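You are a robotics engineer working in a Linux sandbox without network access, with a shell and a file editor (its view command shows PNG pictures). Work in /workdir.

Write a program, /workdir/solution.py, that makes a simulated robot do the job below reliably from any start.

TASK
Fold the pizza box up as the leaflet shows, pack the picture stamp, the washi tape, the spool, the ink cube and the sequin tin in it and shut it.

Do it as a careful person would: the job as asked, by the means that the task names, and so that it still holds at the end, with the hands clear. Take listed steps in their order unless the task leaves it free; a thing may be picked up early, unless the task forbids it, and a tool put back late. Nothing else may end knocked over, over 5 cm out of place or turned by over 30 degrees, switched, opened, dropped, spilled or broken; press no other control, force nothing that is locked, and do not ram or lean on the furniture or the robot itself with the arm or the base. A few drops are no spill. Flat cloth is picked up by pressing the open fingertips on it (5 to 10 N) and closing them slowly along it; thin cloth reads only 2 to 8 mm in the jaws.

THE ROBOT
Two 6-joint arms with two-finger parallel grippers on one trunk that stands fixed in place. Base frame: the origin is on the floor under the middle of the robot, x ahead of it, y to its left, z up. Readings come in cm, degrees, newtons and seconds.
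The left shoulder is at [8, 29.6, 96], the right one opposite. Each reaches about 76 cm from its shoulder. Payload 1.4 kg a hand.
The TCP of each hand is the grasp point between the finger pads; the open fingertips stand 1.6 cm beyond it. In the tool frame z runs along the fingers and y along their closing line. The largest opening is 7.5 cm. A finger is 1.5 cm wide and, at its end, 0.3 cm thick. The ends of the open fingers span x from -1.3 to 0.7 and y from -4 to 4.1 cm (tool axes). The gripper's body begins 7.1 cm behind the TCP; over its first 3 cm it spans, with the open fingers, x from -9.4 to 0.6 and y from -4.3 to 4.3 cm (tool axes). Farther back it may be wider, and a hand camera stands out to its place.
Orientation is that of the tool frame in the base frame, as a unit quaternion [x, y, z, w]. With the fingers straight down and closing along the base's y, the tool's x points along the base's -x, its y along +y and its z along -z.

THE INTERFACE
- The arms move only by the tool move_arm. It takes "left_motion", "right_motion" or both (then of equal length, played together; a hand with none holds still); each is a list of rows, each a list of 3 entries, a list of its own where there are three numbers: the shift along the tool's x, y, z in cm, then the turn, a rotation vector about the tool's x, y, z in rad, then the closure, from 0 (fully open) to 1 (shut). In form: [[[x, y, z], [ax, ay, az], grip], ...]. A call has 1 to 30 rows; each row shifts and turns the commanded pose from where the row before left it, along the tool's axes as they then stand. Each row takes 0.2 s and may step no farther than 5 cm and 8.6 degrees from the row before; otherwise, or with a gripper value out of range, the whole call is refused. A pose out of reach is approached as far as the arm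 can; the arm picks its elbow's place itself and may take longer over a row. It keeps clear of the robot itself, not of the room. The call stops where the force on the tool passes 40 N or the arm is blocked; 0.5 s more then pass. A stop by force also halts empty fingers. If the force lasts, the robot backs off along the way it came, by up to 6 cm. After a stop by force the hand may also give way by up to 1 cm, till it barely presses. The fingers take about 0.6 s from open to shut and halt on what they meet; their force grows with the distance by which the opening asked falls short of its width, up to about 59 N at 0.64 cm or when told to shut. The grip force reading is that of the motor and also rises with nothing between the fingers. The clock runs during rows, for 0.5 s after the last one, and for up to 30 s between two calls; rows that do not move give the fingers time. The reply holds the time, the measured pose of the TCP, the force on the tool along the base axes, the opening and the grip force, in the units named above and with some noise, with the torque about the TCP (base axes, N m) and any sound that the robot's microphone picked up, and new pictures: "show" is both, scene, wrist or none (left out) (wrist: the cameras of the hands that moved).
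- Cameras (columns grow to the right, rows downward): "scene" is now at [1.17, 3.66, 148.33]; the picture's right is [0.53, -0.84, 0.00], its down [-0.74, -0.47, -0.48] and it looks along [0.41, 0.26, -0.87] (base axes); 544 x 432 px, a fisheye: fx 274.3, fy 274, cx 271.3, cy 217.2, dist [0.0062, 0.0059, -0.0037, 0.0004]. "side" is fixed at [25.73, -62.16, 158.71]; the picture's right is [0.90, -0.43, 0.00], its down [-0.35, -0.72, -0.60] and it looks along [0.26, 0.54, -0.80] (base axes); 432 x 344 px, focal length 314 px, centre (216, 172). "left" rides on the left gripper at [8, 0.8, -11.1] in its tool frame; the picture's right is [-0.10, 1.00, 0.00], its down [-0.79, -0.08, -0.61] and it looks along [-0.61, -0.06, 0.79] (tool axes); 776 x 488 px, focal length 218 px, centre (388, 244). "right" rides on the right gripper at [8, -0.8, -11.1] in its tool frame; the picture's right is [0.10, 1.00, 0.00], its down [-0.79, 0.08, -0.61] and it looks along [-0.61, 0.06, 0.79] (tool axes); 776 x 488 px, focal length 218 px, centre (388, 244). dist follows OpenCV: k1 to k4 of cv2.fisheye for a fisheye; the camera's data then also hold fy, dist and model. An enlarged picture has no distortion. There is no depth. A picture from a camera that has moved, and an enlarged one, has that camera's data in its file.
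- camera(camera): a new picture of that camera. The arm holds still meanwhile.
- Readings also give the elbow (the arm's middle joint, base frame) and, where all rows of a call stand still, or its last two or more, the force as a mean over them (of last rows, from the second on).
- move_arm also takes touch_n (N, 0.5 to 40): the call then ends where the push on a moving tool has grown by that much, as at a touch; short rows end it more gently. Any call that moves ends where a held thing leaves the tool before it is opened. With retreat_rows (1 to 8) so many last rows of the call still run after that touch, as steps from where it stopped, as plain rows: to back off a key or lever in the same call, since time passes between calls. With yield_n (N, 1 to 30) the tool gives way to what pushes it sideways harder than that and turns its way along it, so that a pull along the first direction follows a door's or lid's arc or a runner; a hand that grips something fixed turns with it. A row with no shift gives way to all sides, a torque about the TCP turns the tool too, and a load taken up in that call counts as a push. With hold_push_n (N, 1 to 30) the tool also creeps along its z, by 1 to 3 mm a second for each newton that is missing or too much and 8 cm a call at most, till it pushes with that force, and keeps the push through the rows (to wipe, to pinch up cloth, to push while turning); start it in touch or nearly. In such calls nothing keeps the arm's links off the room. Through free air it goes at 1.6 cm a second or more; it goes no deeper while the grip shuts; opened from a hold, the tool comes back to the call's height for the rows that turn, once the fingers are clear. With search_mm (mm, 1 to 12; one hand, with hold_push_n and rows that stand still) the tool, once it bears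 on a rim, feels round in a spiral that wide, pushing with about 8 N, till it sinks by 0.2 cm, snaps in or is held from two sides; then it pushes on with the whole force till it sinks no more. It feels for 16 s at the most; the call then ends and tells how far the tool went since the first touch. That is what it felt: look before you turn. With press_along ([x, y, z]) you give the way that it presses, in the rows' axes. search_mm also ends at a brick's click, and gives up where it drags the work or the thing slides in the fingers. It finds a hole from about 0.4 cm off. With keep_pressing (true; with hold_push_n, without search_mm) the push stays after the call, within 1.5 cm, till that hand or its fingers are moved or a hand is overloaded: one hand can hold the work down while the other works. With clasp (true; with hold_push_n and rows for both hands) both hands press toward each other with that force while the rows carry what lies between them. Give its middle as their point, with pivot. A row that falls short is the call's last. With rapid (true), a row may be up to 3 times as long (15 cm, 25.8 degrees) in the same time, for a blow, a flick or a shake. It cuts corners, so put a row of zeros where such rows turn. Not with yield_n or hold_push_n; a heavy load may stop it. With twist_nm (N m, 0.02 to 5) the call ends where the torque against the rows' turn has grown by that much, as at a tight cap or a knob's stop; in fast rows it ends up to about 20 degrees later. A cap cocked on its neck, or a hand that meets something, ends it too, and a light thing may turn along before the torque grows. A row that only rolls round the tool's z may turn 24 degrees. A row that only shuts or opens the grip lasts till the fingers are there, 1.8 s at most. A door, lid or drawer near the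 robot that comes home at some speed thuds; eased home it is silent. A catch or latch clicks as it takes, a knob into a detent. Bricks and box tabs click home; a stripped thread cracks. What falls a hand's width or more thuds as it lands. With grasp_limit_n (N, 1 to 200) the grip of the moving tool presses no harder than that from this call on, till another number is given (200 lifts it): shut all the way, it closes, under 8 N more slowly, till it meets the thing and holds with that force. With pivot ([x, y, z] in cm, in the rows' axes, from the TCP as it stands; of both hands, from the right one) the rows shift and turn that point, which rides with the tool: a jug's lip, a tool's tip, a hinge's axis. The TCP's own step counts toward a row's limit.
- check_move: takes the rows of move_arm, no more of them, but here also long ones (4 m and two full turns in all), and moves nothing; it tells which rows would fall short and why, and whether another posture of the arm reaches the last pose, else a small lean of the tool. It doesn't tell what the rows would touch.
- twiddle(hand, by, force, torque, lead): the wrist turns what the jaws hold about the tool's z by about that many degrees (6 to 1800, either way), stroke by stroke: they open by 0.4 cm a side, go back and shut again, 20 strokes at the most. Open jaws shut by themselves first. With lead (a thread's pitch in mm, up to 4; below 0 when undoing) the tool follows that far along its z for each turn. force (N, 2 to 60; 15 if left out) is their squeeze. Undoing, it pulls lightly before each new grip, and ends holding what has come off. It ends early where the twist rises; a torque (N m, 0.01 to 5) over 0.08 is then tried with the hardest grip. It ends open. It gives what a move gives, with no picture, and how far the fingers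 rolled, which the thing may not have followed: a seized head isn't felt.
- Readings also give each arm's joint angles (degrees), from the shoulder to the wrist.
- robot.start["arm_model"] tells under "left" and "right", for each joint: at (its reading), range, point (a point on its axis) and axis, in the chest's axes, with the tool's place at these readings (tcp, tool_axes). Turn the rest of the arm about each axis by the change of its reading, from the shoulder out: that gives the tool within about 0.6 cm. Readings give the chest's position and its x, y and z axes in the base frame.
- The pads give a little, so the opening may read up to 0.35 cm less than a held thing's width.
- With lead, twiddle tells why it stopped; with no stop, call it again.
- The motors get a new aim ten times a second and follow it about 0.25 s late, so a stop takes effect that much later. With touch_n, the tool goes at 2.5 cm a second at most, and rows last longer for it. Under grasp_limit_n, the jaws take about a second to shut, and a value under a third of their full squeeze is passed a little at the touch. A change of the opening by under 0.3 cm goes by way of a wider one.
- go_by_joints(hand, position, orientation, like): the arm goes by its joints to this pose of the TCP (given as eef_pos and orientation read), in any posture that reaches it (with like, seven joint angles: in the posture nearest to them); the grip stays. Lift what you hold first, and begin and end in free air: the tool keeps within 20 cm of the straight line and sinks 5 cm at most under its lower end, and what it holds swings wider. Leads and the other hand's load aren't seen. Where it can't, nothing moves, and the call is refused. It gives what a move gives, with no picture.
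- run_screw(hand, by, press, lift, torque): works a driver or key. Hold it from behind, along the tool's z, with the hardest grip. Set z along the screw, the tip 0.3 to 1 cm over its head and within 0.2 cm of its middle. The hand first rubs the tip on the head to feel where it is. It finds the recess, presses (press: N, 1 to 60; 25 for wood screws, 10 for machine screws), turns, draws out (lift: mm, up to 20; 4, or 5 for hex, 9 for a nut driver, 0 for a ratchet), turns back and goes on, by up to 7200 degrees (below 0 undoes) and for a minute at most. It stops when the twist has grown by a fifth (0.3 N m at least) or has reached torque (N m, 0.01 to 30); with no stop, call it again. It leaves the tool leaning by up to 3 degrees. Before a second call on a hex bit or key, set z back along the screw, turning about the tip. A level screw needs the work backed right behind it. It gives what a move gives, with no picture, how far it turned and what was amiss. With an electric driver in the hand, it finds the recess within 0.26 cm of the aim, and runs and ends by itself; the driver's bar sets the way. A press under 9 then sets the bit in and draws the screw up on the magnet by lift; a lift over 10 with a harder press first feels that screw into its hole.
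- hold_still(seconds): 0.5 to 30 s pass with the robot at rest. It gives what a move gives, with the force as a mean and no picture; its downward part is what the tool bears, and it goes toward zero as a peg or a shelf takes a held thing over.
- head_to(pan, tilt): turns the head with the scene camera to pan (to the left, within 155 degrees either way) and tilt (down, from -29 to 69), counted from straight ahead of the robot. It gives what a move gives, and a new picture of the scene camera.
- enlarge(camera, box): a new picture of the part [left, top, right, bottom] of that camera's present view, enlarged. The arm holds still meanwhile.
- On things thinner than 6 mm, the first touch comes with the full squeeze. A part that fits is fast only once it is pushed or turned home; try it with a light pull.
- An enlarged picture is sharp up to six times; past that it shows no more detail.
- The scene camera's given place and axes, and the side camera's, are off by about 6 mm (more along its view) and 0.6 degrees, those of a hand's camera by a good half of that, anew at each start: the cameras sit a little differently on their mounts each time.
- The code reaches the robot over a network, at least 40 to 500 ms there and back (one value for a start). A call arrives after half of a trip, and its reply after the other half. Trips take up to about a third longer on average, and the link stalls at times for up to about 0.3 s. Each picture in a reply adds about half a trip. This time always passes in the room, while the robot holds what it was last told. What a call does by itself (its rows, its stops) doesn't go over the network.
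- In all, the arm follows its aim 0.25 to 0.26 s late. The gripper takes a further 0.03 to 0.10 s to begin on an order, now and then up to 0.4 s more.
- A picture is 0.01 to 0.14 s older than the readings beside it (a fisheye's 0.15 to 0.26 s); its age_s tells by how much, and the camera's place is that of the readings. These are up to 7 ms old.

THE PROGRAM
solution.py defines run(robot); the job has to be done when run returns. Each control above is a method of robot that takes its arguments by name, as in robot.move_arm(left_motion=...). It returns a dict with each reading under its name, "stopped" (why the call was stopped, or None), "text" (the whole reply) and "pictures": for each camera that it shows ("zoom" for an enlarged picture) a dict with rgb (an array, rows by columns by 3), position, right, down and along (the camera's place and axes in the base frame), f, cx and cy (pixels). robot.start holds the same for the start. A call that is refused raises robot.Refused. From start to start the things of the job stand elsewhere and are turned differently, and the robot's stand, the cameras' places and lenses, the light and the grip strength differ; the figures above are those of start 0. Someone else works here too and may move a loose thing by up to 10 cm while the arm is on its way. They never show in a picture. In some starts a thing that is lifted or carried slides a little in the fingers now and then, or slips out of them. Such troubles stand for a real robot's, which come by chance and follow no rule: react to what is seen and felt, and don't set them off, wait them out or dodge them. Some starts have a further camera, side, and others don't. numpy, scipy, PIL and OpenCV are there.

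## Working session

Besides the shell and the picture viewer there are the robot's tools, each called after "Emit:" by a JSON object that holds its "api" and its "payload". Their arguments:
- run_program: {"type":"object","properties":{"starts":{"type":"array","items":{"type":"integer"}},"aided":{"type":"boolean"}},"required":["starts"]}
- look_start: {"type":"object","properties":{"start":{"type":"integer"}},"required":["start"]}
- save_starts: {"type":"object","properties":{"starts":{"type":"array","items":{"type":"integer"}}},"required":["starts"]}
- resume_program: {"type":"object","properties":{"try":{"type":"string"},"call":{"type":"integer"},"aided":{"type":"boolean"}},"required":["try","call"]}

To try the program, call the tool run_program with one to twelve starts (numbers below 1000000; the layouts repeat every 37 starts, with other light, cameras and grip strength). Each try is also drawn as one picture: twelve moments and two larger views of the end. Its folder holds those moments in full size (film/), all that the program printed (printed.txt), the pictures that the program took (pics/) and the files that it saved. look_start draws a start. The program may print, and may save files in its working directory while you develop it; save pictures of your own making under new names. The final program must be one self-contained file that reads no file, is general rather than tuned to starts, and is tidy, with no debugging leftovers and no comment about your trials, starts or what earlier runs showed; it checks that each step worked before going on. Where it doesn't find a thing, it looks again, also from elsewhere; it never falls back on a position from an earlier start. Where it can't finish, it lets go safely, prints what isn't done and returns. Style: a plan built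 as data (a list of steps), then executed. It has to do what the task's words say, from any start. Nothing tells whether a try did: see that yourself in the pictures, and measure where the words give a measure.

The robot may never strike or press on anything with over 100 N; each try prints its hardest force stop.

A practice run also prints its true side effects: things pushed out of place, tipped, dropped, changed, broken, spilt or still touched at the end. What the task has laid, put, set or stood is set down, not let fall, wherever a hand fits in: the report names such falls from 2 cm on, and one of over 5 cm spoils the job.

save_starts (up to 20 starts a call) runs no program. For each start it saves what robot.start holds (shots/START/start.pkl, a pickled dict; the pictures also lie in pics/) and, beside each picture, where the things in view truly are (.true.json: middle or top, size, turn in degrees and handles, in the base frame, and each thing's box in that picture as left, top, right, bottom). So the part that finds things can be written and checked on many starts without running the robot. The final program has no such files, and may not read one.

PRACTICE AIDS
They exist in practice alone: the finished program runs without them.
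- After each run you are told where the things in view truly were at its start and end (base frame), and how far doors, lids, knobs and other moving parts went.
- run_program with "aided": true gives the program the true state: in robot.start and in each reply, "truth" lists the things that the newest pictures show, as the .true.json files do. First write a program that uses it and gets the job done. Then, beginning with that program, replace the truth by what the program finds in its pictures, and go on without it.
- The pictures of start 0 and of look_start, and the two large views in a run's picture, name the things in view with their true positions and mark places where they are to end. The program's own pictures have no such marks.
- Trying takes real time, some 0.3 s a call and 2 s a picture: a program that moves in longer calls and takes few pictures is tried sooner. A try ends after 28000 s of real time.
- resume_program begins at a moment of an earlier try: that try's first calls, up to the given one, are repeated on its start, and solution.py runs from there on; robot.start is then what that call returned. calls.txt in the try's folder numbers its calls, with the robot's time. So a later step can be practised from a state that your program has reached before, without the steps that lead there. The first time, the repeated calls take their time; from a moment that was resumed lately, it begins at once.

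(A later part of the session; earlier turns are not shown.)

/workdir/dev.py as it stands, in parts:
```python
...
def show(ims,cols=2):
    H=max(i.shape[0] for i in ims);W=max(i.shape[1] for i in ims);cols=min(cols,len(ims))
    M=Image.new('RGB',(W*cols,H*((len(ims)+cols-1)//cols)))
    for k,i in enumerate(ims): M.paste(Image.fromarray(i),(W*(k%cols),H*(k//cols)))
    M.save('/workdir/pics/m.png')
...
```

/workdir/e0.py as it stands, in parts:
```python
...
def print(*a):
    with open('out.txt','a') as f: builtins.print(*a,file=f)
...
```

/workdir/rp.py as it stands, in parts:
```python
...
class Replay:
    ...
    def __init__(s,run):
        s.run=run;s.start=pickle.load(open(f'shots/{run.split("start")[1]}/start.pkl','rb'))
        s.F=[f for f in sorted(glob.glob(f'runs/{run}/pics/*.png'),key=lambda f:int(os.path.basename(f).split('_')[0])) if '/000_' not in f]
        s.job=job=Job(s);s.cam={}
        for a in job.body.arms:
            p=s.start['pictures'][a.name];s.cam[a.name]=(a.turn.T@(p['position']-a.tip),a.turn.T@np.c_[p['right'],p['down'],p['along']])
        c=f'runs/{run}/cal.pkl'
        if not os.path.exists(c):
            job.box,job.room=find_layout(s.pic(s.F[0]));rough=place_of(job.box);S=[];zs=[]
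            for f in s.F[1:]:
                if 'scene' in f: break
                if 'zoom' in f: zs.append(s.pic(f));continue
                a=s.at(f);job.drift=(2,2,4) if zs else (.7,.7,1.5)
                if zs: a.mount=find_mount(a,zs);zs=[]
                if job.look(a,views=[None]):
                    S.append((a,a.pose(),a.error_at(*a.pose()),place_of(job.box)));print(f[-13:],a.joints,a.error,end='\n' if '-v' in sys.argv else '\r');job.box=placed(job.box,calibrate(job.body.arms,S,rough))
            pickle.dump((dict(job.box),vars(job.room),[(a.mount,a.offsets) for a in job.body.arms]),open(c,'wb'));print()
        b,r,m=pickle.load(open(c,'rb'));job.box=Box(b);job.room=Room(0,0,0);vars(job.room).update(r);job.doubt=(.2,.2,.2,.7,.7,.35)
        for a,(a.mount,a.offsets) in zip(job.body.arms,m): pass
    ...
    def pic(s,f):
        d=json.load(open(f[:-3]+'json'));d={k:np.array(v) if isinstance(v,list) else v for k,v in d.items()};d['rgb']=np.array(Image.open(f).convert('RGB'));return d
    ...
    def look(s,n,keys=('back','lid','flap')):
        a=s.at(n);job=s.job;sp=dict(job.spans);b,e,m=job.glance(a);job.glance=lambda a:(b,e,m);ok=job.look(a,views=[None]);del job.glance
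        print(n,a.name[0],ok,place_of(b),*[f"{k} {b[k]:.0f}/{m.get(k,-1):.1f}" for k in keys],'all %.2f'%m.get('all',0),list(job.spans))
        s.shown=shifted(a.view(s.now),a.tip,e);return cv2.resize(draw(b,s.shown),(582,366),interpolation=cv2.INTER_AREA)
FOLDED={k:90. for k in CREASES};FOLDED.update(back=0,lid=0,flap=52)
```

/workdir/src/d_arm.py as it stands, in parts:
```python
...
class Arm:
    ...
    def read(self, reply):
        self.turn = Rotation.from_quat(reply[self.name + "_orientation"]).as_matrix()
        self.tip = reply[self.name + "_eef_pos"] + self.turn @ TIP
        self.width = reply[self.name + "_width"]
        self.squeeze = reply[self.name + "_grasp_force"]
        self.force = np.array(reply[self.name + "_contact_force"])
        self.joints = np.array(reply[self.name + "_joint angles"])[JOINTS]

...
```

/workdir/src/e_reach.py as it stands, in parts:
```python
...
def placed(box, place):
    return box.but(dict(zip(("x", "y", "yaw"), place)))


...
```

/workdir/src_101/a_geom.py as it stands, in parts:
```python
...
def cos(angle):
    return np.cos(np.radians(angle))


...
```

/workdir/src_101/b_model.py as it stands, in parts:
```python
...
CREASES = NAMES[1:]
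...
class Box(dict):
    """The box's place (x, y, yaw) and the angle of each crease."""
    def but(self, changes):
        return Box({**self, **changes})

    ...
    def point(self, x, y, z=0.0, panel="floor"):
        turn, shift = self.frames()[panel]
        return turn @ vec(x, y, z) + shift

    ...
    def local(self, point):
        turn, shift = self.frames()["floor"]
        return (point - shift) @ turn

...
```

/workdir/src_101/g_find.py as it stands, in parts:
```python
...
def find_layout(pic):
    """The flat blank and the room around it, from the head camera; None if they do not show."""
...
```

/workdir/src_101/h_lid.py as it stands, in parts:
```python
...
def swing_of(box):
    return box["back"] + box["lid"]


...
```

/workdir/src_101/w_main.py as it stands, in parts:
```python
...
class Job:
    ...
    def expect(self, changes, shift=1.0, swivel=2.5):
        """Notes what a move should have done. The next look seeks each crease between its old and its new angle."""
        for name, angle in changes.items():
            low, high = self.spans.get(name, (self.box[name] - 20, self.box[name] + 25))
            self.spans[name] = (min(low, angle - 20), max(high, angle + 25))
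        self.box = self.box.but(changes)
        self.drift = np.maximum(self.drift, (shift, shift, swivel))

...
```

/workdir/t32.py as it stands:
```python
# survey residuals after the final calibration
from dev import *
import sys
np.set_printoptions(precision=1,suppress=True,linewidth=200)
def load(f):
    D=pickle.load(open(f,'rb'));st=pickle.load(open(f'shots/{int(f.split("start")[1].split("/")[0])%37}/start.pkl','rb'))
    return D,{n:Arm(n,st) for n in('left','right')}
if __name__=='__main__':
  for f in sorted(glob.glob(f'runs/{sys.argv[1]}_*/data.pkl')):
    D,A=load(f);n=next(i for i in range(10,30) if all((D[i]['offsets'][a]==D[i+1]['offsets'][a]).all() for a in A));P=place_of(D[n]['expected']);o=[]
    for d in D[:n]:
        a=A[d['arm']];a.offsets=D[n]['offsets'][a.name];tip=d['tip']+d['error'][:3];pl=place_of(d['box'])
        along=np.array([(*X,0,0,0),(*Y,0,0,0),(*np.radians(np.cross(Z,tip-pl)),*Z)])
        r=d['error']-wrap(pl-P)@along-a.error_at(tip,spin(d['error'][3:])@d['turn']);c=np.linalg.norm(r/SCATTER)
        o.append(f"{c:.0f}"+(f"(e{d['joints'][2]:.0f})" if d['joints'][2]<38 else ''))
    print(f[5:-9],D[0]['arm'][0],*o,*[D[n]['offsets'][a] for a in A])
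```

View /workdir/pics/m.png

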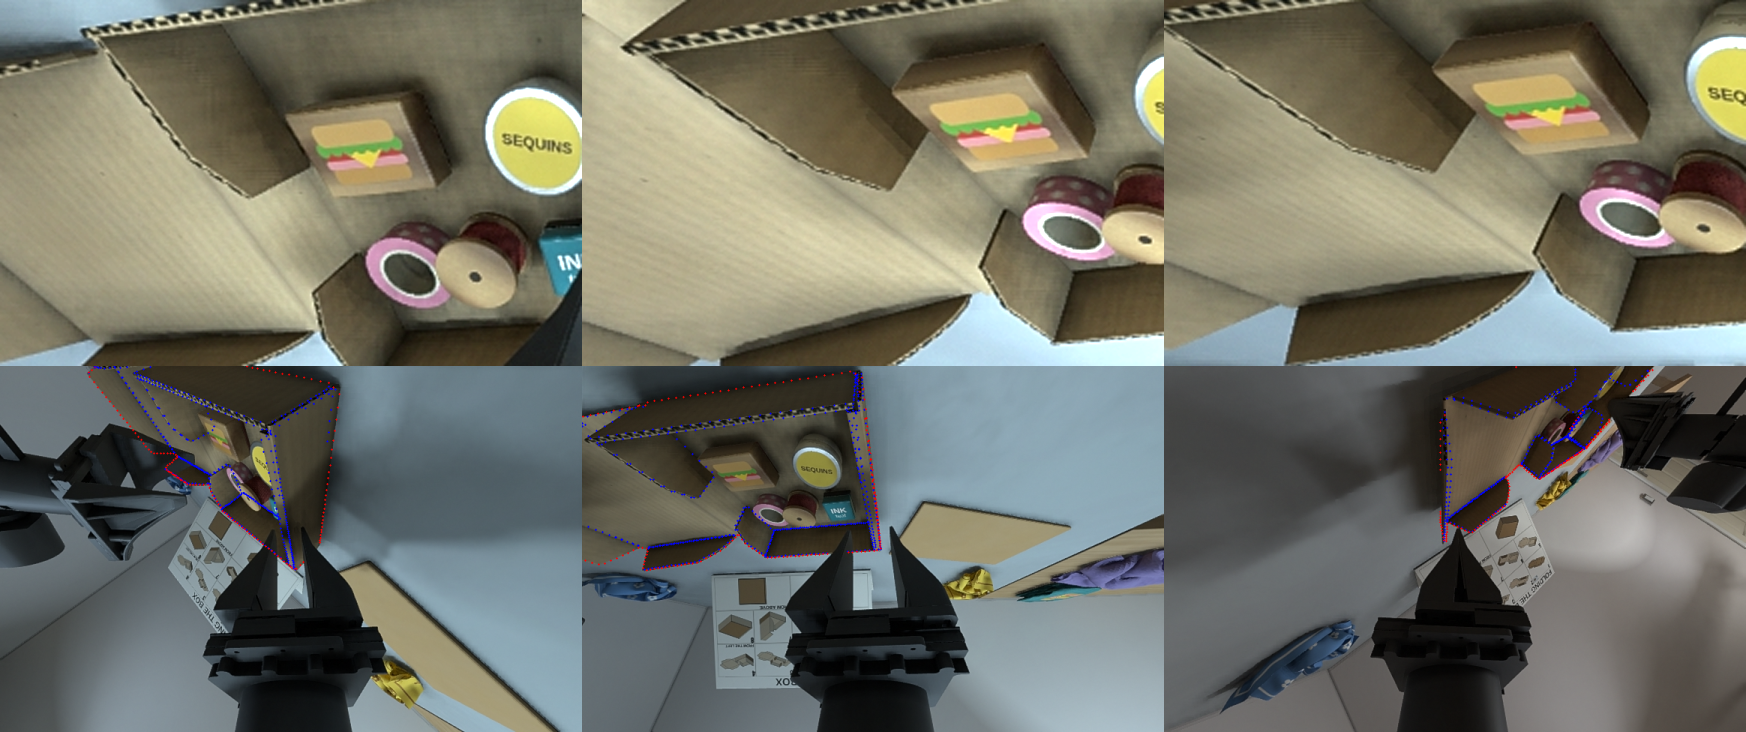

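```bash
cd /workdir && cat > t41.py <<'EOF'
from t32 import *
def kn(T): return {t['name'][10:]:t['now'] for t in T if 'now' in t}
for f in sorted(glob.glob(f'runs/{sys.argv[1]}/data.pkl')):
    D=pickle.load(open(f,'rb'));L=pickle.load(open(f[:-8]+'log.pkl','rb'))
    i=next((i for i,d in enumerate(D) if 'back' in d['spans']),None)
    if i is None: continue
    c=D[i]['call'];a=D[i]['arm'];o=[]
    for k in range(c-6,c):
        K=kn(L[k][0]['truth']);o.append(f"{K.get('back wall',np.nan):.0f}/{K.get('lid',np.nan):.0f}w{L[k][0][a+'_width']:.2f}")
    n=next(n for n in range(i,len(D)) if D[n]['expected']['back']>80);d=D[n-1];b=Box(d['box']);K=kn(d['truth'])
    t=b.but({'back':K.get('back wall',b['back']),'lid':K.get('lid',b['lid']),'flap':K.get('lid flap',b['flap'])})
    print(f[5:-9],*o,'| est %.0f %.0f'%(swing_of(b),b['flap']),'true %.0f %.0f'%(swing_of(t),t['flap']),'out %.1f'%(4.18*cos(swing_of(t)+t['flap'])))
EOF
python3 t41.py '10[01]_*'
```

```text
100_start10 nan/0w0.27 nan/7w0.26 nan/7w0.27 nan/3w0.30 nan/nanw2.50 nan/nanw7.49 | est 11 64 true 14 64 out 0.8
100_start16 nan/0w0.27 nan/5w0.27 nan/5w0.27 nan/5w0.27 nan/nanw2.49 nan/nanw7.47 | est 14 66 true 12 67 out 0.8
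100_start17 nan/0w0.22 nan/6w0.30 nan/6w0.29 nan/6w0.30 nan/nanw2.48 nan/nanw7.45 | est 13 62 true 12 62 out 1.1
100_start21 nan/0w0.24 nan/4w0.25 nan/4w0.24 nan/5w0.25 nan/nanw2.48 nan/nanw7.50 | est 14 61 true 14 62 out 1.0
100_start22 nan/0w0.26 nan/4w0.27 nan/4w0.26 nan/5w0.27 nan/-1w2.46 nan/-1w7.47 | est 14 62 true 13 63 out 1.0
100_start24 nan/0w0.23 nan/6w0.29 nan/5w0.29 nan/6w0.29 nan/nanw2.46 nan/nanw7.52 | est 13 62 true 12 63 out 1.1
100_start25 nan/-0w0.28 nan/6w0.28 nan/6w0.28 nan/5w0.29 nan/-1w2.47 nan/-1w7.52 | est 12 62 true 12 62 out 1.1
100_start27 nan/0w0.26 nan/7w0.26 nan/7w0.26 nan/4w0.26 nan/nanw2.50 nan/nanw7.50 | est 13 58 true 13 58 out 1.4
100_start35 nan/-0w0.24 nan/5w0.28 nan/5w0.28 nan/6w0.29 nan/nanw2.46 nan/nanw7.48 | est 13 60 true 13 61 out 1.1
100_start9 nan/0w0.28 nan/5w0.29 nan/5w0.28 nan/5w0.29 nan/nanw2.48 nan/nanw7.48 | est 13 59 true 12 60 out 1.2
101_start1 nan/-0w0.28 nan/6w0.26 nan/6w0.29 nan/4w0.28 nan/-1w2.47 nan/-1w7.44 | est 13 65 true 12 66 out 0.9
101_start21 nan/-1w0.28 nan/-1w0.28 nan/-1w0.21 nan/11w0.24 nan/nanw2.58 nan/nanw7.48 | est 14 62 true 14 63 out 1.0
101_start26 nan/-0w0.27 nan/7w0.26 nan/7w0.25 nan/3w0.26 nan/nanw2.48 nan/nanw7.49 | est 12 63 true 11 63 out 1.2
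101_start27 nan/-0w0.28 nan/4w0.28 nan/4w0.28 nan/6w0.29 nan/nanw2.46 nan/nanw7.49 | est 13 71 true 13 66 out 0.8
101_start28 nan/0w0.24 nan/1w0.24 nan/2w0.24 nan/7w0.29 nan/nanw2.43 nan/nanw7.49 | est 14 61 true 13 61 out 1.1
101_start29 nan/0w0.26 nan/6w0.26 nan/6w0.26 nan/4w0.27 nan/nanw2.45 nan/nanw7.43 | est 14 61 true 13 62 out 1.1
101_start30 nan/0w0.29 nan/6w0.29 nan/6w0.29 nan/4w0.30 nan/nanw2.46 nan/nanw7.51 | est 13 66 true 11 64 out 1.1
101_start31 nan/-0w0.22 nan/6w0.29 nan/6w0.28 nan/4w0.29 nan/nanw2.49 nan/nanw7.49 | est 13 62 true 14 63 out 1.0
101_start33 nan/0w0.24 nan/5w0.25 nan/5w0.24 nan/5w0.25 nan/nanw2.48 nan/nanw7.47 | est 14 62 true 13 64 out 1.0
101_start34 nan/-0w0.27 nan/5w0.27 nan/5w0.27 nan/6w0.28 nan/nanw2.46 nan/nanw7.47 | est 15 63 true 13 64 out 1.0
101_start36 nan/-0w0.25 nan/4w0.26 nan/4w0.25 nan/5w0.26 nan/nanw2.43 nan/nanw7.50 | est 15 62 true 12 63 out 1.1
```

```bash
cd /workdir && python3 - <<'EOF'
import glob,cv2,numpy as np
F=sorted(glob.glob('runs/103_start208/pics/*.png'))[-30:]
T=[]
for f in F:
    i=cv2.resize(cv2.imread(f)[:380,60:700],(320,190),interpolation=cv2.INTER_AREA);cv2.putText(i,f.split('/')[-1][:-4],(5,180),0,.6,(0,255,255),2);T.append(i)
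cv2.imwrite('pics/m.png',np.vstack([np.hstack(T[k:k+5]) for k in range(0,30,5)]))
EOF
tail -130 runs/103_start208/calls.txt | awk '{printf "%s:%d%s ", $1,$2,substr($4,1,1)}'
```

```text
656:1314m 657:1314c 658:1318m 659:1321m 660:1324m 661:1327m 662:1327c 663:1328m 664:1331m 665:1334m 666:1336m 667:1336c 668:1336c 669:1342m 670:1345m 671:1345c 672:1348m 673:1351m 674:1351c 675:1353m 676:1356m 677:1361m 678:1370h 679:1373m 680:1376m 681:1377m 682:1377c 683:1384m 684:1386m 685:1388m 686:1388c 687:1390m 688:1392m 689:1393m 690:1394m 691:1398m 692:1398c 693:1402m 694:1405m 695:1405c 696:1412m 697:1417m 698:1420m 699:1424m 700:1426m 701:1426c 702:1451m 703:1452m 704:1452c 705:1463m 706:1466m 707:1467m 708:1467c 709:1472m 710:1472c 711:1477m 712:1477c 713:1484m 714:1484c 715:1493m 716:1493c 717:1503m 718:1506m 719:1510m 720:1510c 721:1518m 722:1518c 723:1520m 724:1521c 725:1525m 726:1531m 727:1533m 728:1534m 729:1534c 730:1551m 731:1553m 732:1553c 733:1562m 734:1564m 735:1566m 736:1566c 737:1577m 738:1577c 739:1589m 740:1589m 741:1590m 742:1591m 743:1593m 744:1594m 745:1594c 746:1609m 747:1614m 748:1618m 749:1621m 750:1621c 751:1632m 752:1633c 753:1635m 754:1635c 755:1639m 756:1644m 757:1646m 758:1646c 759:1669m 760:1671m 761:1671c 762:1691m 763:1691c 764:1694m 765:1694c 766:1698m 767:1703m 768:1705m 769:1705c 770:1718m 771:1721m 772:1721c 773:1741m 774:1741c 775:1744m 776:1744c 777:1748m 778:1753m 779:1755m 780:1755c 781:1768m 782:1771m 783:1771c 784:1792m 785:1796m 
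```

View /workdir/pics/m.png

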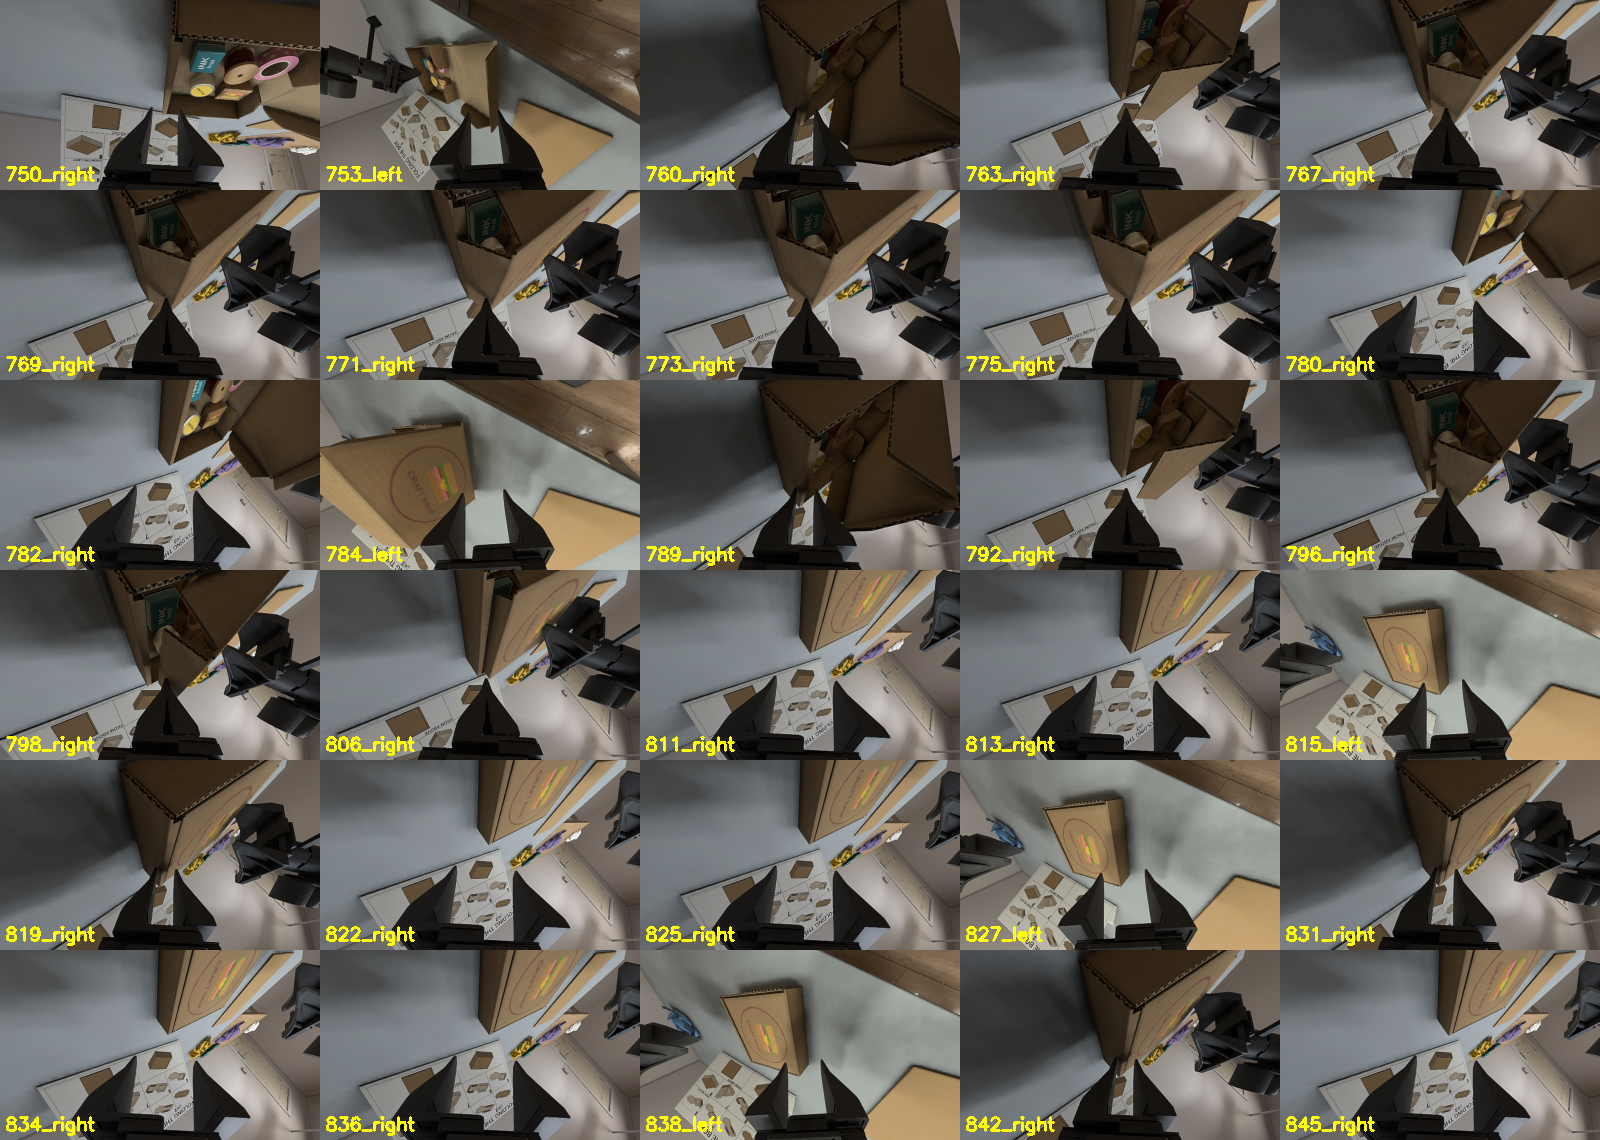

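```bash
cd /workdir && cat > t42.py <<'EOF'
from rp import *
R=Replay('103_start208');j=R.job;print([a.offsets for a in j.body.arms])
j.box=placed(j.box.but(FOLDED).but(dict(back=14,flap=60)),(49,-10,25));j.drift=(3,3,8);I=[]
def L(n):
    I.append(R.look(n));print('     flap edge',j.box.local(j.box.point(0,34.25,0,'flap'))[1:]+(8.65,0))
def C(n,s,**k): j.expect({'back':88,'lid':s-88,**k});L(n)
def end(stop):
    if stop: j.expect({"back": 20, "lid": 0}, 3, 6)
    j.expect({"back": 55, "lid": 55, "flap": 65});j.expect({"back": 88, "lid": 90, "flap": 90})
L(750);L(753);C(760,143);C(763,155)
for n in 767,769,771,773,775: C(n,160,flap=98)
end(1);L(780);L(782);L(784);C(789,143);C(792,155)
for n in 796,798: C(n,160,flap=98)
C(806,172,flap=95);end(0);L(811);L(813);L(815);C(819,143);end(1);L(822)
show([I[k] for k in(3,4,8,14,16,17)],3)
EOF
python3 t42.py | tr '\r' '\n' | tail -45 | paste - - | cut -c1-170
```

```text
Traceback (most recent call last):
  File "/workdir/t42.py", line 2, in <module>
    R=Replay('103_start208');j=R.job;print([a.offsets for a in j.body.arms])
  File "/workdir/rp.py", line 15, in __init__
    job.box,job.room=find_layout(s.pic(s.F[0]));rough=place_of(job.box);S=[];zs=[]
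    ^^^^^^^^^^^^^^^^
TypeError: cannot unpack non-iterable NoneType object
```

View /workdir/pics/m.png

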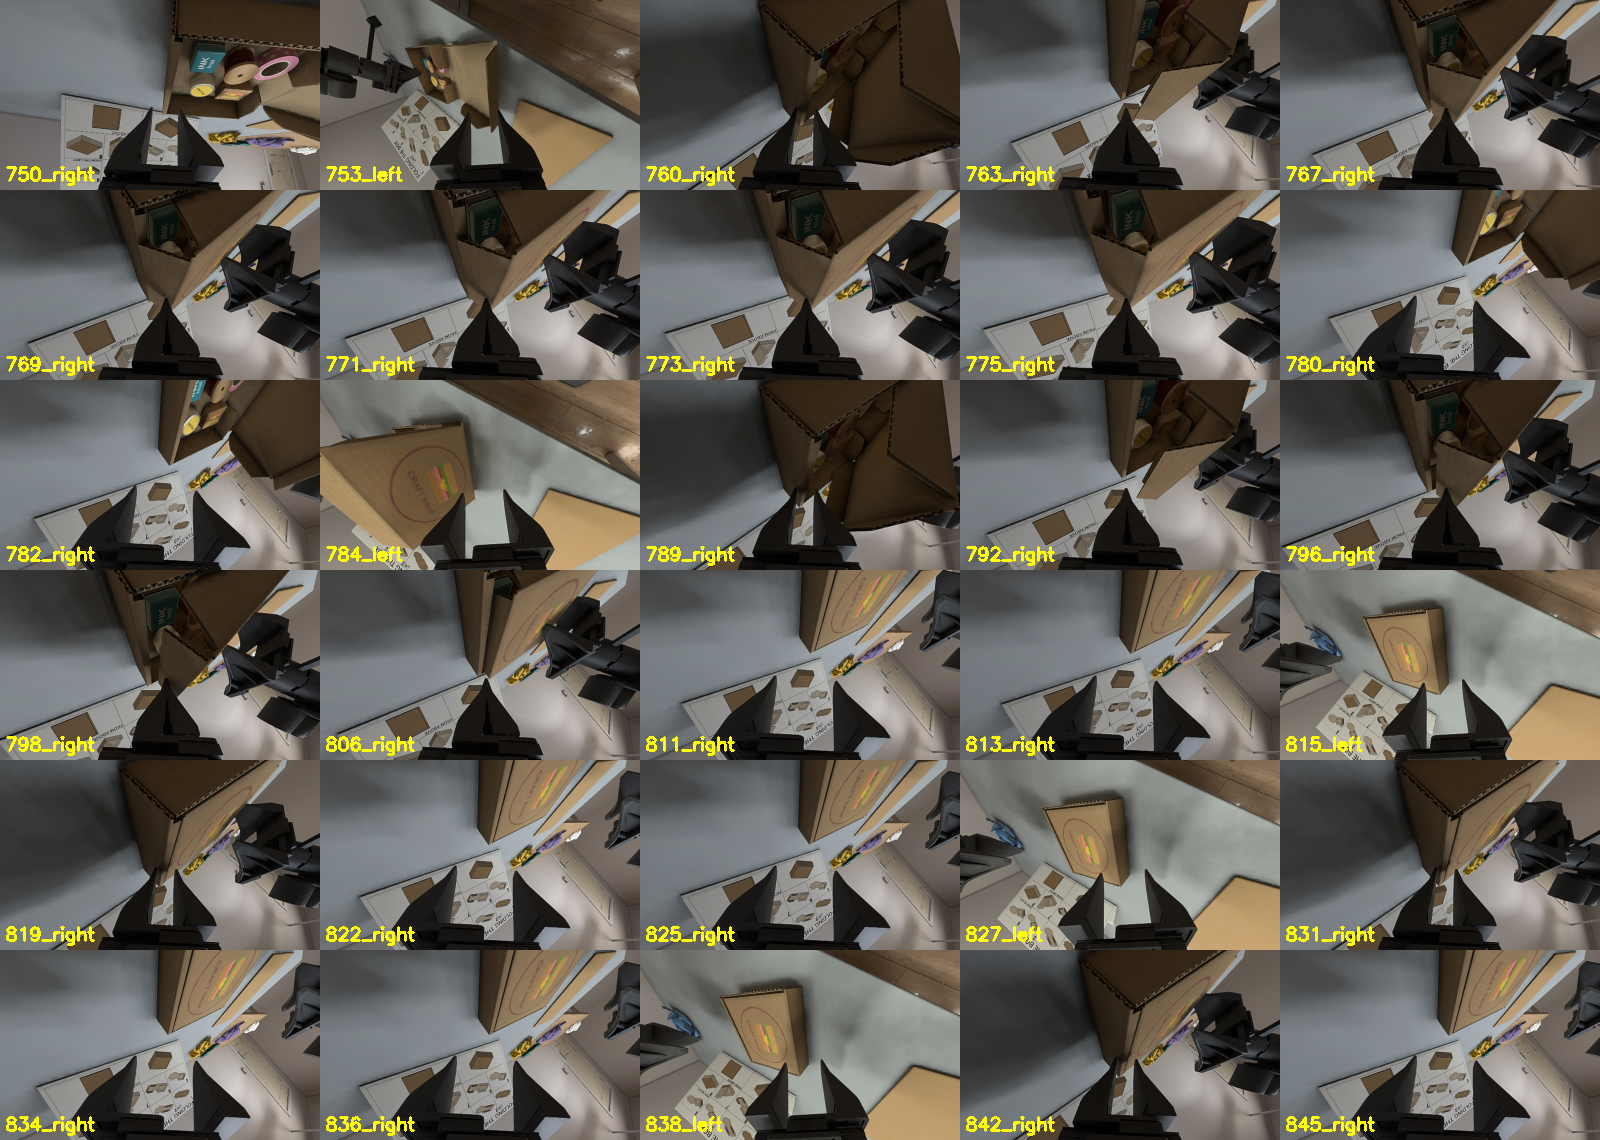

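```bash
cd /workdir && python3 - <<'EOF'
s=open('rp.py').read()
s=s.replace("job.box,job.room=find_layout(s.pic(s.F[0]));","k=next(i for i,f in enumerate(s.F) if 'scene' not in f);job.box,job.room=find_layout(s.pic(s.F[k-1]));").replace("for f in s.F[1:]:","for f in s.F[k:]:")
open('rp.py','w').write(s)
EOF
for r in runs/103_*; do echo -n "$(ls $r/pics/00[1-9]_scene.png | wc -l) "; done; python3 t42.py | tr '\r' '\n' | tail -44 | paste - - | cut -c1-170; sed -n 1,128p src/g_find.py
```

```text
1 1 1 1 1 1 1 1 2 1 1 1 750 r True [ 51.6 -12.2  25.8] back 14/1.0 lid -1/0.9 flap 60/0.9 all 0.90 []	     flap edge [39.5  9.2]
753 l True [ 51.6 -12.3  25.7] back 14/1.0 lid -1/0.9 flap 58/1.0 all 0.95 []	     flap edge [39.6  8.9]
760 r True [ 51.6 -12.1  25.7] back 93/0.9 lid 51/0.9 flap 58/0.8 all 0.90 []	     flap edge [ 0.  13.5]
763 r True [ 52.1 -12.9  24.8] back 92/0.9 lid 60/0.5 flap 59/1.0 all 0.84 ['lid']	     flap edge [-0.9 10.9]
767 r True [ 51.9 -12.6  26. ] back 89/1.0 lid 73/1.0 flap 81/0.9 all 0.93 []	     flap edge [-0.1  6.6]
769 r True [ 51.9 -12.3  26.3] back 88/1.0 lid 77/1.0 flap 80/0.9 all 0.93 []	     flap edge [-0.1  5.6]
771 r True [ 51.8 -11.9  26.4] back 88/1.0 lid 77/0.9 flap 80/0.8 all 0.89 []	     flap edge [-0.1  5.6]
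773 r True [ 51.8 -11.7  26.7] back 86/1.0 lid 79/1.0 flap 79/0.8 all 0.82 []	     flap edge [-0.   5.7]
775 r True [ 51.7 -11.4  27.1] back 87/0.0 lid 79/1.0 flap 75/0.9 all 0.82 ['back']	     flap edge [-0.4  5.5]
780 r True [49.2 -8.6 26.1] back 48/1.0 lid 50/1.0 flap 89/0.9 all 0.99 []	     flap edge [14.5 19.7]
782 r True [49.2 -8.7 26. ] back 48/1.0 lid 49/1.0 flap 90/0.9 all 0.96 []	     flap edge [14.5 19.7]
784 l True [49.2 -8.6 26.2] back 48/1.0 lid 48/0.5 flap 89/1.0 all 0.79 []	     flap edge [14.8 19.8]
789 r True [49.2 -8.2 26.3] back 90/1.0 lid 58/0.8 flap 88/0.3 all 0.82 []	     flap edge [ 1.  10.4]
792 r True [49.6 -8.8 26.5] back 89/0.9 lid 62/0.3 flap 88/0.6 all 0.77 ['lid']	     flap edge [0.9 9.7]
796 r True [49.4 -8.8 26.3] back 89/1.0 lid 70/0.2 flap 90/0.9 all 0.85 ['lid']	     flap edge [0.5 7.1]
798 r True [49.4 -8.8 26.5] back 86/1.0 lid 75/1.0 flap 102/1.0 all 0.89 []	     flap edge [1.6 6.4]
806 r True [49.8 -9.  26. ] back 86/1.0 lid 88/1.0 flap 89/1.0 all 0.91 []	     flap edge [0.8 2.9]
811 r True [49.6 -9.1 26.1] back 91/1.0 lid 89/1.0 flap 90/1.0 all 0.95 []	     flap edge [0.8 1.2]
813 r True [49.6 -9.1 26. ] back 91/1.0 lid 89/1.0 flap 90/1.0 all 0.94 []	     flap edge [0.8 1.1]
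815 l True [49.7 -9.2 25.9] back 87/1.0 lid 91/1.0 flap 90/1.0 all 0.97 []	     flap edge [1.  1.5]
819 r True [49.6 -8.7 26.2] back 87/1.0 lid 93/1.0 flap 90/1.0 all 0.94 []	     flap edge [1.2 0.9]
822 r True [49.6 -9.2 26.2] back 91/1.0 lid 89/1.0 flap 89/1.0 all 0.94 []	     flap edge [0.7 1.2]
# Finding things on the table.


def from_above(pic, low, high, height, step):
    """A grid of points at a height, and the logarithms of the colours that the picture shows there."""
    x, y = np.mgrid[low[0]:high[0]:step, low[1]:high[1]:step]
    points = np.stack([x, y, np.full_like(x, height)], -1)
    return points, np.log(sample(pic["rgb"], project(pic, points)).astype(np.float32) + 10)


def best_cover(points, layers, reach, yaws, merit=sum):
    """The place where shapes cover most; layers pairs each map of gains with a shape's weight at given points."""
    step = points[1, 0, 0] - points[0, 0, 0]
    offsets = np.moveaxis(np.indices((2 * int(reach / step) + 1,) * 2) - int(reach / step), 0, -1) * step
    found = []
    for yaw in yaws:
        local = offsets @ spin(Z * yaw)[:2, :2]
        score = merit([cv2.filter2D(gain.astype(np.float32), -1, shape(local).astype(np.float32),
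                                    borderType=cv2.BORDER_CONSTANT) for gain, shape in layers])
        found.append((float(score.max()), *points.reshape(-1, 3)[score.argmax(), :2], yaw))
    return max(found)[0], vec(*max(found)[1:])


def find_layout(pic):
    """The flat blank and the room around it, from the head camera; None if they do not show."""
    step = 0.5
    points, logs = from_above(pic, (10, -80), (90, 70), TABLE, step)
    x, y = points[..., 0], points[..., 1]
    warmth, light = logs[..., 0] - logs[..., 2], logs[..., 1]
    middle = (x > 38) & (x < 62) & (abs(y) < 35)
    plain = np.median(logs[middle & (warmth < np.percentile(warmth[middle], 25))], 0)
    warmth, light = warmth - plain[0] + plain[2], light - plain[1]
    warmth *= 0.55 / np.clip(np.percentile(warmth[middle], 90), 0.2, 0.6)
    grey = (abs(warmth) < 0.2) & (light > -0.45)
    near = x[np.argmax(np.convolve(grey[:, abs(y[0] + 5) < 40].mean(1) > 0.15, np.ones(16), "valid") == 16), 0]
    left = y[0, grey[(x[:, 0] > near) & (x[:, 0] < near + 45)].mean(0) > 0.35].max(initial=0)
    dark = cv2.dilate(((light < -0.6) & (warmth < 0.25)).astype(np.uint8), np.ones((5, 5))) > 0
    known = (x > near) & ~dark
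    gain = np.where(y < left, np.clip((warmth - 0.3) / 0.12, -1, 1), -1) * known

    def blank(xy, margin=0.05):
        return np.any([inside(outline, xy, margin) for *_, outline in PANELS.values()], 0)

    area, place = best_cover(points, [(gain, blank)], 36, range(0, 360, 3))
    taken = blank((points[..., :2] - place[:2]) @ spin(Z * place[2])[:2, :2], 2.0)
    gain = np.where(grey | (y > left) | taken & (gain > 0) | (x < near), -1, 1) * ~dark
    board_area, board = best_cover(points, [(gain, lambda xy: (abs(xy) < BOARD / 2).all(-1))], 16, range(0, 180, 3))
    if area * step ** 2 < 650 or board_area * step ** 2 < 220:
        return None
    room = Room(near, near + 35, board)
    busy = cv2.morphologyEx(logs, cv2.MORPH_GRADIENT, np.ones((3, 3))).max(-1) > 0.35
    behind = busy & ~taken & (room.off_board(points) > 3) & (x > near + 26) & (y > -35) & (y < 25)
    room.far = min(room.far, np.sort(np.r_[x[behind], [np.inf] * 20])[15])
    return flat_box(*place), room


def disc(radius):
    return lambda xy: np.linalg.norm(xy, axis=-1) < radius


def ring(inner, outer):
    return lambda xy: disc(outer)(xy) & ~disc(inner)(xy)


def bar(length, width, y=0.0):
    return lambda xy: (abs(xy - (0, y)) < (length / 2, width / 2)).all(-1)


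def frame(inner, outer):
    return lambda xy: bar(outer, outer)(xy) & ~bar(inner, inner)(xy)


# A thing to pack: its size, the turn after which it looks the same (0 if round), its place in the box, the least
# likeness to know it by, and its marks: a colour, a depth below the top, a shape, and a weight for or against it.
Good = namedtuple("Good", "name size symmetry slot least marks")

GOODS = [
    Good("ink cube", (3.4, 3.4, 2.0), 90, (-3.0, -4.0), 0.2,
         [("teal", 0, bar(3.4, 3.4), 1), ("teal", 0, frame(3.4, 4.4), -0.7), ("teal", 0, ring(4, 5), -6)]),
    Good("spool", (3.8, 3.8, 3.0), 0, (-2.6, 0.35), 0.17,
         [("wood", 0, ring(0.5, 1.9), 1.5), ("red", 0, disc(1.9), -3), ("red", 2, disc(1.7), 0.3),
          ("shade", 0, disc(0.3), 0.7), ("shade", 0, ring(0.45, 0.9), -0.5), ("pink", 0, disc(4), -4)]),
    Good("washi tape", (4.2, 4.2, 1.8), 0, (-2.9, 5.1), 0.2,
         [("pink", 0, ring(1.4, 2.1), 0.8), ("pink", 0, disc(1.3), -1), ("pink", 0, ring(2.2, 2.8), -0.7)]),
    Good("sequin tin", (4.4, 4.4, 2.2), 0, (3.0, -2.4), 0.33,
         [("yellow", 0, disc(1.85), 1), ("yellow", 0, ring(1.9, 2.4), -2), ("yellow", 0, ring(2.5, 4.5), -3),
          ("teal", 0, ring(1.9, 2.6), -6)]),
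    Good("picture stamp", (5.0, 3.6, 2.2), 360, (3.1, 3.9), 0.2,
         [("green", 0, bar(3.6, 0.4, 0.12), 0.5), ("green", 0, bar(5.4, 2.4), -1),
          ("salmon", 0, bar(3.6, 0.4, -0.48), 0.5), ("salmon", 0, bar(5.4, 2.4), -1)]),
]


def colours(logs):
    """How much of each colour (0 to 1) shows at each point, measured against the brown of the card nearby."""
    tints = np.stack([logs[..., 0] - logs[..., 1], logs[..., 1] - logs[..., 2], logs[..., 1]], -1)
    usual = vec(0.25, 0.33, np.median(logs[..., 1]))
    brown = (abs(tints - usual)[..., :2] < 0.18).all(-1)
    red, yellow, light = np.moveaxis(tints - np.median(np.vstack([tints[brown], [usual] * 200]), 0), -1, 0)
    signs = {"teal": [-4 * red - 1.8, 3 * light + 3], "pink": [7 * red, -7 * yellow - 1.3, 4 * light + 2.4],
             "yellow": [5 * (yellow - red) - 0.85, 10 * yellow - 0.6, 7 * red + 2.8, 4 * light + 1.6],
             "green": [-5 * red, 5 * yellow], "salmon": [7 * red, -7 * yellow],
             "red": [5 * red - 1, -3 * light - 1.5], "shade": [0.4 - 1.2 * light],
             "wood": [2 - 9 * abs(red), 2 - 8 * abs(yellow), 4 * light + 3]}
    return {name: np.min(values, 0).clip(0, 1) for name, values in signs.items()}


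def find_good(pic, good, near, reach, ground):
    """The foot and yaw of a thing within reach of a point; None if it does not show. ground(point) is a height."""
    def share(shape):
        return lambda xy: shape(xy) / shape(xy).sum()

    def merit(shares):
        return np.prod([part.clip(0) ** weight if weight > 0 else np.exp(weight * part)
                        for part, (*_, weight) in zip(shares, good.marks)], 0)

    place, yaws = vec(*near[:2], 0), np.arange(0, good.symmetry or 1, 10)
    for step, window in ((0.16, reach), (0.07, 1.0)):
        top = ground(place * (1, 1, 0)) + good.size[2]
        maps = {depth: from_above(pic, place - window - 5, place + window + 5, top - depth, step)
                for _, depth, *_ in good.marks}
        shown = {depth: colours(logs) for depth, (_, logs) in maps.items()}
        layers = [(shown[depth][colour], share(shape)) for colour, depth, shape, _ in good.marks]
        score, place = best_cover(maps[0][0], layers, 5, yaws, merit)
        yaws = place[2] + (np.arange(-8, 9, 2) if good.symmetry else yaws)
    return (vec(*place[:2], top - good.size[2]), place[2]) if score > good.least else None
```

```bash
cd /workdir && cat > t43.py <<'EOF'
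from rp import *
R=Replay('103_start208');j=R.job;g=np.random.default_rng(1);I=[]
for k in range(8):
    j.box=placed(j.box.but({n:90+g.normal()*2.5 for n in CREASES}).but(dict(top=83+g.normal()*3,inner=96)),(49.6+g.normal()*.2,-9+g.normal()*.2,26));j.spans={};j.drift=(.2,.2,.4)
    j.expect({"back": 55, "lid": 55, "flap": 65});j.expect({"back": 88, "lid": 90, "flap": 90});im=R.look(811)
    if j.box['flap']<80 or k==0: I.append(im)
show(I[:3],3)
EOF
python3 t43.py
```

```text
811 r True [49.5 -9.3 26.3] back 94/1.0 lid 86/1.0 flap 90/1.0 all 0.96 []
811 r True [49.7 -9.1 26.2] back 93/1.0 lid 87/1.0 flap 89/1.0 all 0.89 []
811 r True [49.4 -9.5 26.2] back 96/1.0 lid 82/1.0 flap 70/0.9 all 0.92 []
811 r True [49.5 -9.3 26.4] back 96/1.0 lid 84/1.0 flap 69/0.9 all 0.92 []
811 r True [49.5 -9.3 26.3] back 95/1.0 lid 85/0.9 flap 90/1.0 all 0.94 []
811 r True [49.6 -9.2 26.3] back 94/1.0 lid 86/1.0 flap 89/1.0 all 0.96 []
811 r True [49.8 -9.  26.5] back 90/1.0 lid 90/1.0 flap 88/1.0 all 0.95 []
811 r True [49.4 -9.4 26.1] back 96/1.0 lid 84/1.0 flap 69/0.9 all 0.89 []
```

```bash
cd /workdir && cat > t44.py <<'EOF'
from t32 import *
def kn(T): return {t['name'][10:]:t['now'] for t in T if 'now' in t}
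for f in sorted(glob.glob(f'runs/{sys.argv[1]}/data.pkl')):
    D=pickle.load(open(f,'rb'));o=[]
    for d in D:
        e=d['expected'];b=Box(d['box']);K=kn(d['truth'])
        if e['back']==88 and e['lid'] in(67,72):
            p=b.local(b.point(0,34.25,0,'flap'))
            o.append(f"| {swing_of(b):.0f}({K.get('back wall',90)+K.get('lid',np.nan):.0f})" if e['lid']==67 else f"[{swing_of(b):.0f} f{b['flap']:.0f} x{-p[1]-8.65:.1f} z{p[2]-.3:.1f}]")
    print(f[5:-9],*o)
EOF
python3 t44.py '10[01]_*'
```

```text
100_start10 | 152(152) | 153(153) [159 f92 x-1.1 z6.8]
100_start16 | 152(152) | 151(152) [159 f72 x0.7 z7.6] [158 f109 x-2.0 z6.9]
100_start17 | 153(153) | 153(153) [160 f86 x-0.5 z6.7] [159 f104 x-1.9 z6.7]
100_start21 | 153(153) [161 f88 x-0.7 z6.5] | 152(152) [161 f72 x0.4 z7.1] [158 f109 x-2.1 z6.9]
100_start22 | 152(152) [162 f89 x-0.6 z6.2] [160 f100 x-1.4 z6.4]
100_start24 | 153(152) | 152(154) [161 f79 x0.2 z6.6] [164 f94 x-0.8 z5.5] [164 f105 x-1.7 z5.4]
100_start25 | 151(152) [161 f94 x-1.0 z6.4] [161 f103 x-1.7 z6.2]
100_start26
100_start27 | 152(151) [160 f95 x-0.9 z6.5] [159 f106 x-1.8 z6.6]
100_start34
100_start35 | 152(153) [162 f91 x-0.7 z5.9] | 152(153) [158 f97 x-1.2 z7.0]
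100_start9 | 153(153) [163 f87 x-0.4 z5.9] | 151(151) [158 f96 x-1.3 z7.1]
101_start1 | 152(153) [161 f87 x-0.6 z6.4] [161 f103 x-1.7 z6.1]
101_start21 | 153(153) [161 f88 x-0.6 z6.4] [159 f103 x-1.7 z6.6]
101_start26 | 153(152) [159 f94 x-0.7 z6.9] [157 f106 x-1.7 z7.1]
101_start27 | 152(152) [160 f93 x-0.9 z6.4] [161 f100 x-1.5 z6.3]
101_start28 | 153(152) [159 f91 x-0.5 z7.0] [157 f105 x-1.7 z7.3] | 152(152) [160 f80 x0.3 z6.8] [158 f108 x-1.9 z6.9] | 153(153) [160 f78 x0.5 z7.1] [158 f107 x-1.8 z6.8]
101_start29 | 153(152) [160 f90 x-0.6 z6.7] [159 f102 x-1.7 z6.5]
101_start30 | 152(152) [161 f86 x-0.5 z6.4] [160 f97 x-1.3 z6.4]
101_start31 | 152(152) [161 f93 x-0.7 z6.3] [159 f103 x-1.7 z6.6]
101_start32
101_start33 | 153(152) [158 f93 x-0.7 z7.1] [158 f104 x-1.7 z6.9] | 153(153) [160 f89 x-0.6 z6.6] [159 f102 x-1.6 z6.8]
101_start34 | 153(152) [159 f89 x-0.5 z6.9] [158 f105 x-1.7 z7.0]
101_start36 | 153(152) [159 f92 x-0.8 z6.7] [157 f102 x-1.7 z7.1]
```

```bash
cd /workdir && cat > t45.py <<'EOF'
from t32 import *
def kn(T): return {t['name'][10:]:t['now'] for t in T if 'now' in t}
for f in sorted(sum([glob.glob(f'runs/{a}/data.pkl') for a in sys.argv[1:]],[])):
    D=pickle.load(open(f,'rb'));L=pickle.load(open(f[:-8]+'log.pkl','rb'));print(f)
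    for i,d in enumerate(D):
        e=d['expected'];b=Box(d['box']);K=kn(d['truth'])
        if e['back']==88 and e['lid']==84:
            h=d['arm'];r='left' if h=='right' else 'right'
            print(' ',i,*[(lambda K,R:f"{K.get('back wall',np.nan):.0f}+{K.get('lid',np.nan):.0f}f{K.get('lid flap',np.nan):.0f}F{R[r+'_contact_force'][2]:.0f}")(kn(L[k][0]['truth']),L[k][0]) for k in range(D[i-1]['call']-1,d['call'])],'est %.0f %.0f %.0f'%(b['back'],b['lid'],b['flap']),'wings',K.get('right lid wing'),K.get('left lid wing'))
EOF
python3 t45.py '101_start2[1689]' '101_start3[0346]'
```

```text
runs/101_start21/data.pkl
  113 85+74f104F2 86+80f108F4 86+80f108F6 86+81f109F8 87+84f92F5 87+84f92F4 est 88 83 94 wings 97.9 None
runs/101_start26/data.pkl
  104 85+72f104F2 86+80f109F3 86+80f109F5 86+80f109F6 86+80f110F9 86+79f100F7 86+80f92F5 est 88 78 95 wings None None
runs/101_start28/data.pkl
  91 85+72f104F2 86+81f109F4 86+81f109F4 87+80f109F10 86+79f100F5 89+71f49F5 est 91 70 72 wings None None
  99 85+72f106F2 86+80f110F3 86+80f110F8 86+80f111F10 86+78f97F6 86+79f65F6 est 90 75 66 wings None None
  107 85+73f105F2 86+80f109F3 86+80f110F5 86+81f110F6 87+83f111F8 87+83f94F5 87+83f92F4 est 89 81 96 wings None None
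runs/101_start29/data.pkl
  103 85+73f103F2 86+80f106F4 86+80f106F4 86+81f106F5 87+82f107F5 87+83f108F7 87+84f108F8 87+88f90F4 87+88f90F4 est 89 87 93 wings None None
runs/101_start30/data.pkl
  103 85+74f103F2 86+80f107F5 86+80f107F6 86+80f107F9 87+84f92F4 87+84f92F5 est 87 84 94 wings None None
runs/101_start33/data.pkl
  105 85+73f103F2 86+79f106F3 86+79f106F8 86+79f107F8 86+78f96F5 87+75f40F9 est 87 75 74 wings None None
  113 85+73f103F1 86+80f107F4 86+80f108F7 86+81f108F11 87+83f92F2 87+83f92F3 est 87 83 106 wings 97.8 None
runs/101_start34/data.pkl
  99 85+73f104F4 86+80f106F4 86+80f106F6 86+80f106F8 86+81f108F8 87+83f98F3 87+84f92F4 est 88 83 91 wings None None
runs/101_start36/data.pkl
  99 85+72f103F2 86+80f106F3 86+80f106F6 86+80f106F6 86+80f106F8 86+80f107F12 87+82f95F3 87+83f92F3 est 87 83 89 wings None None
```

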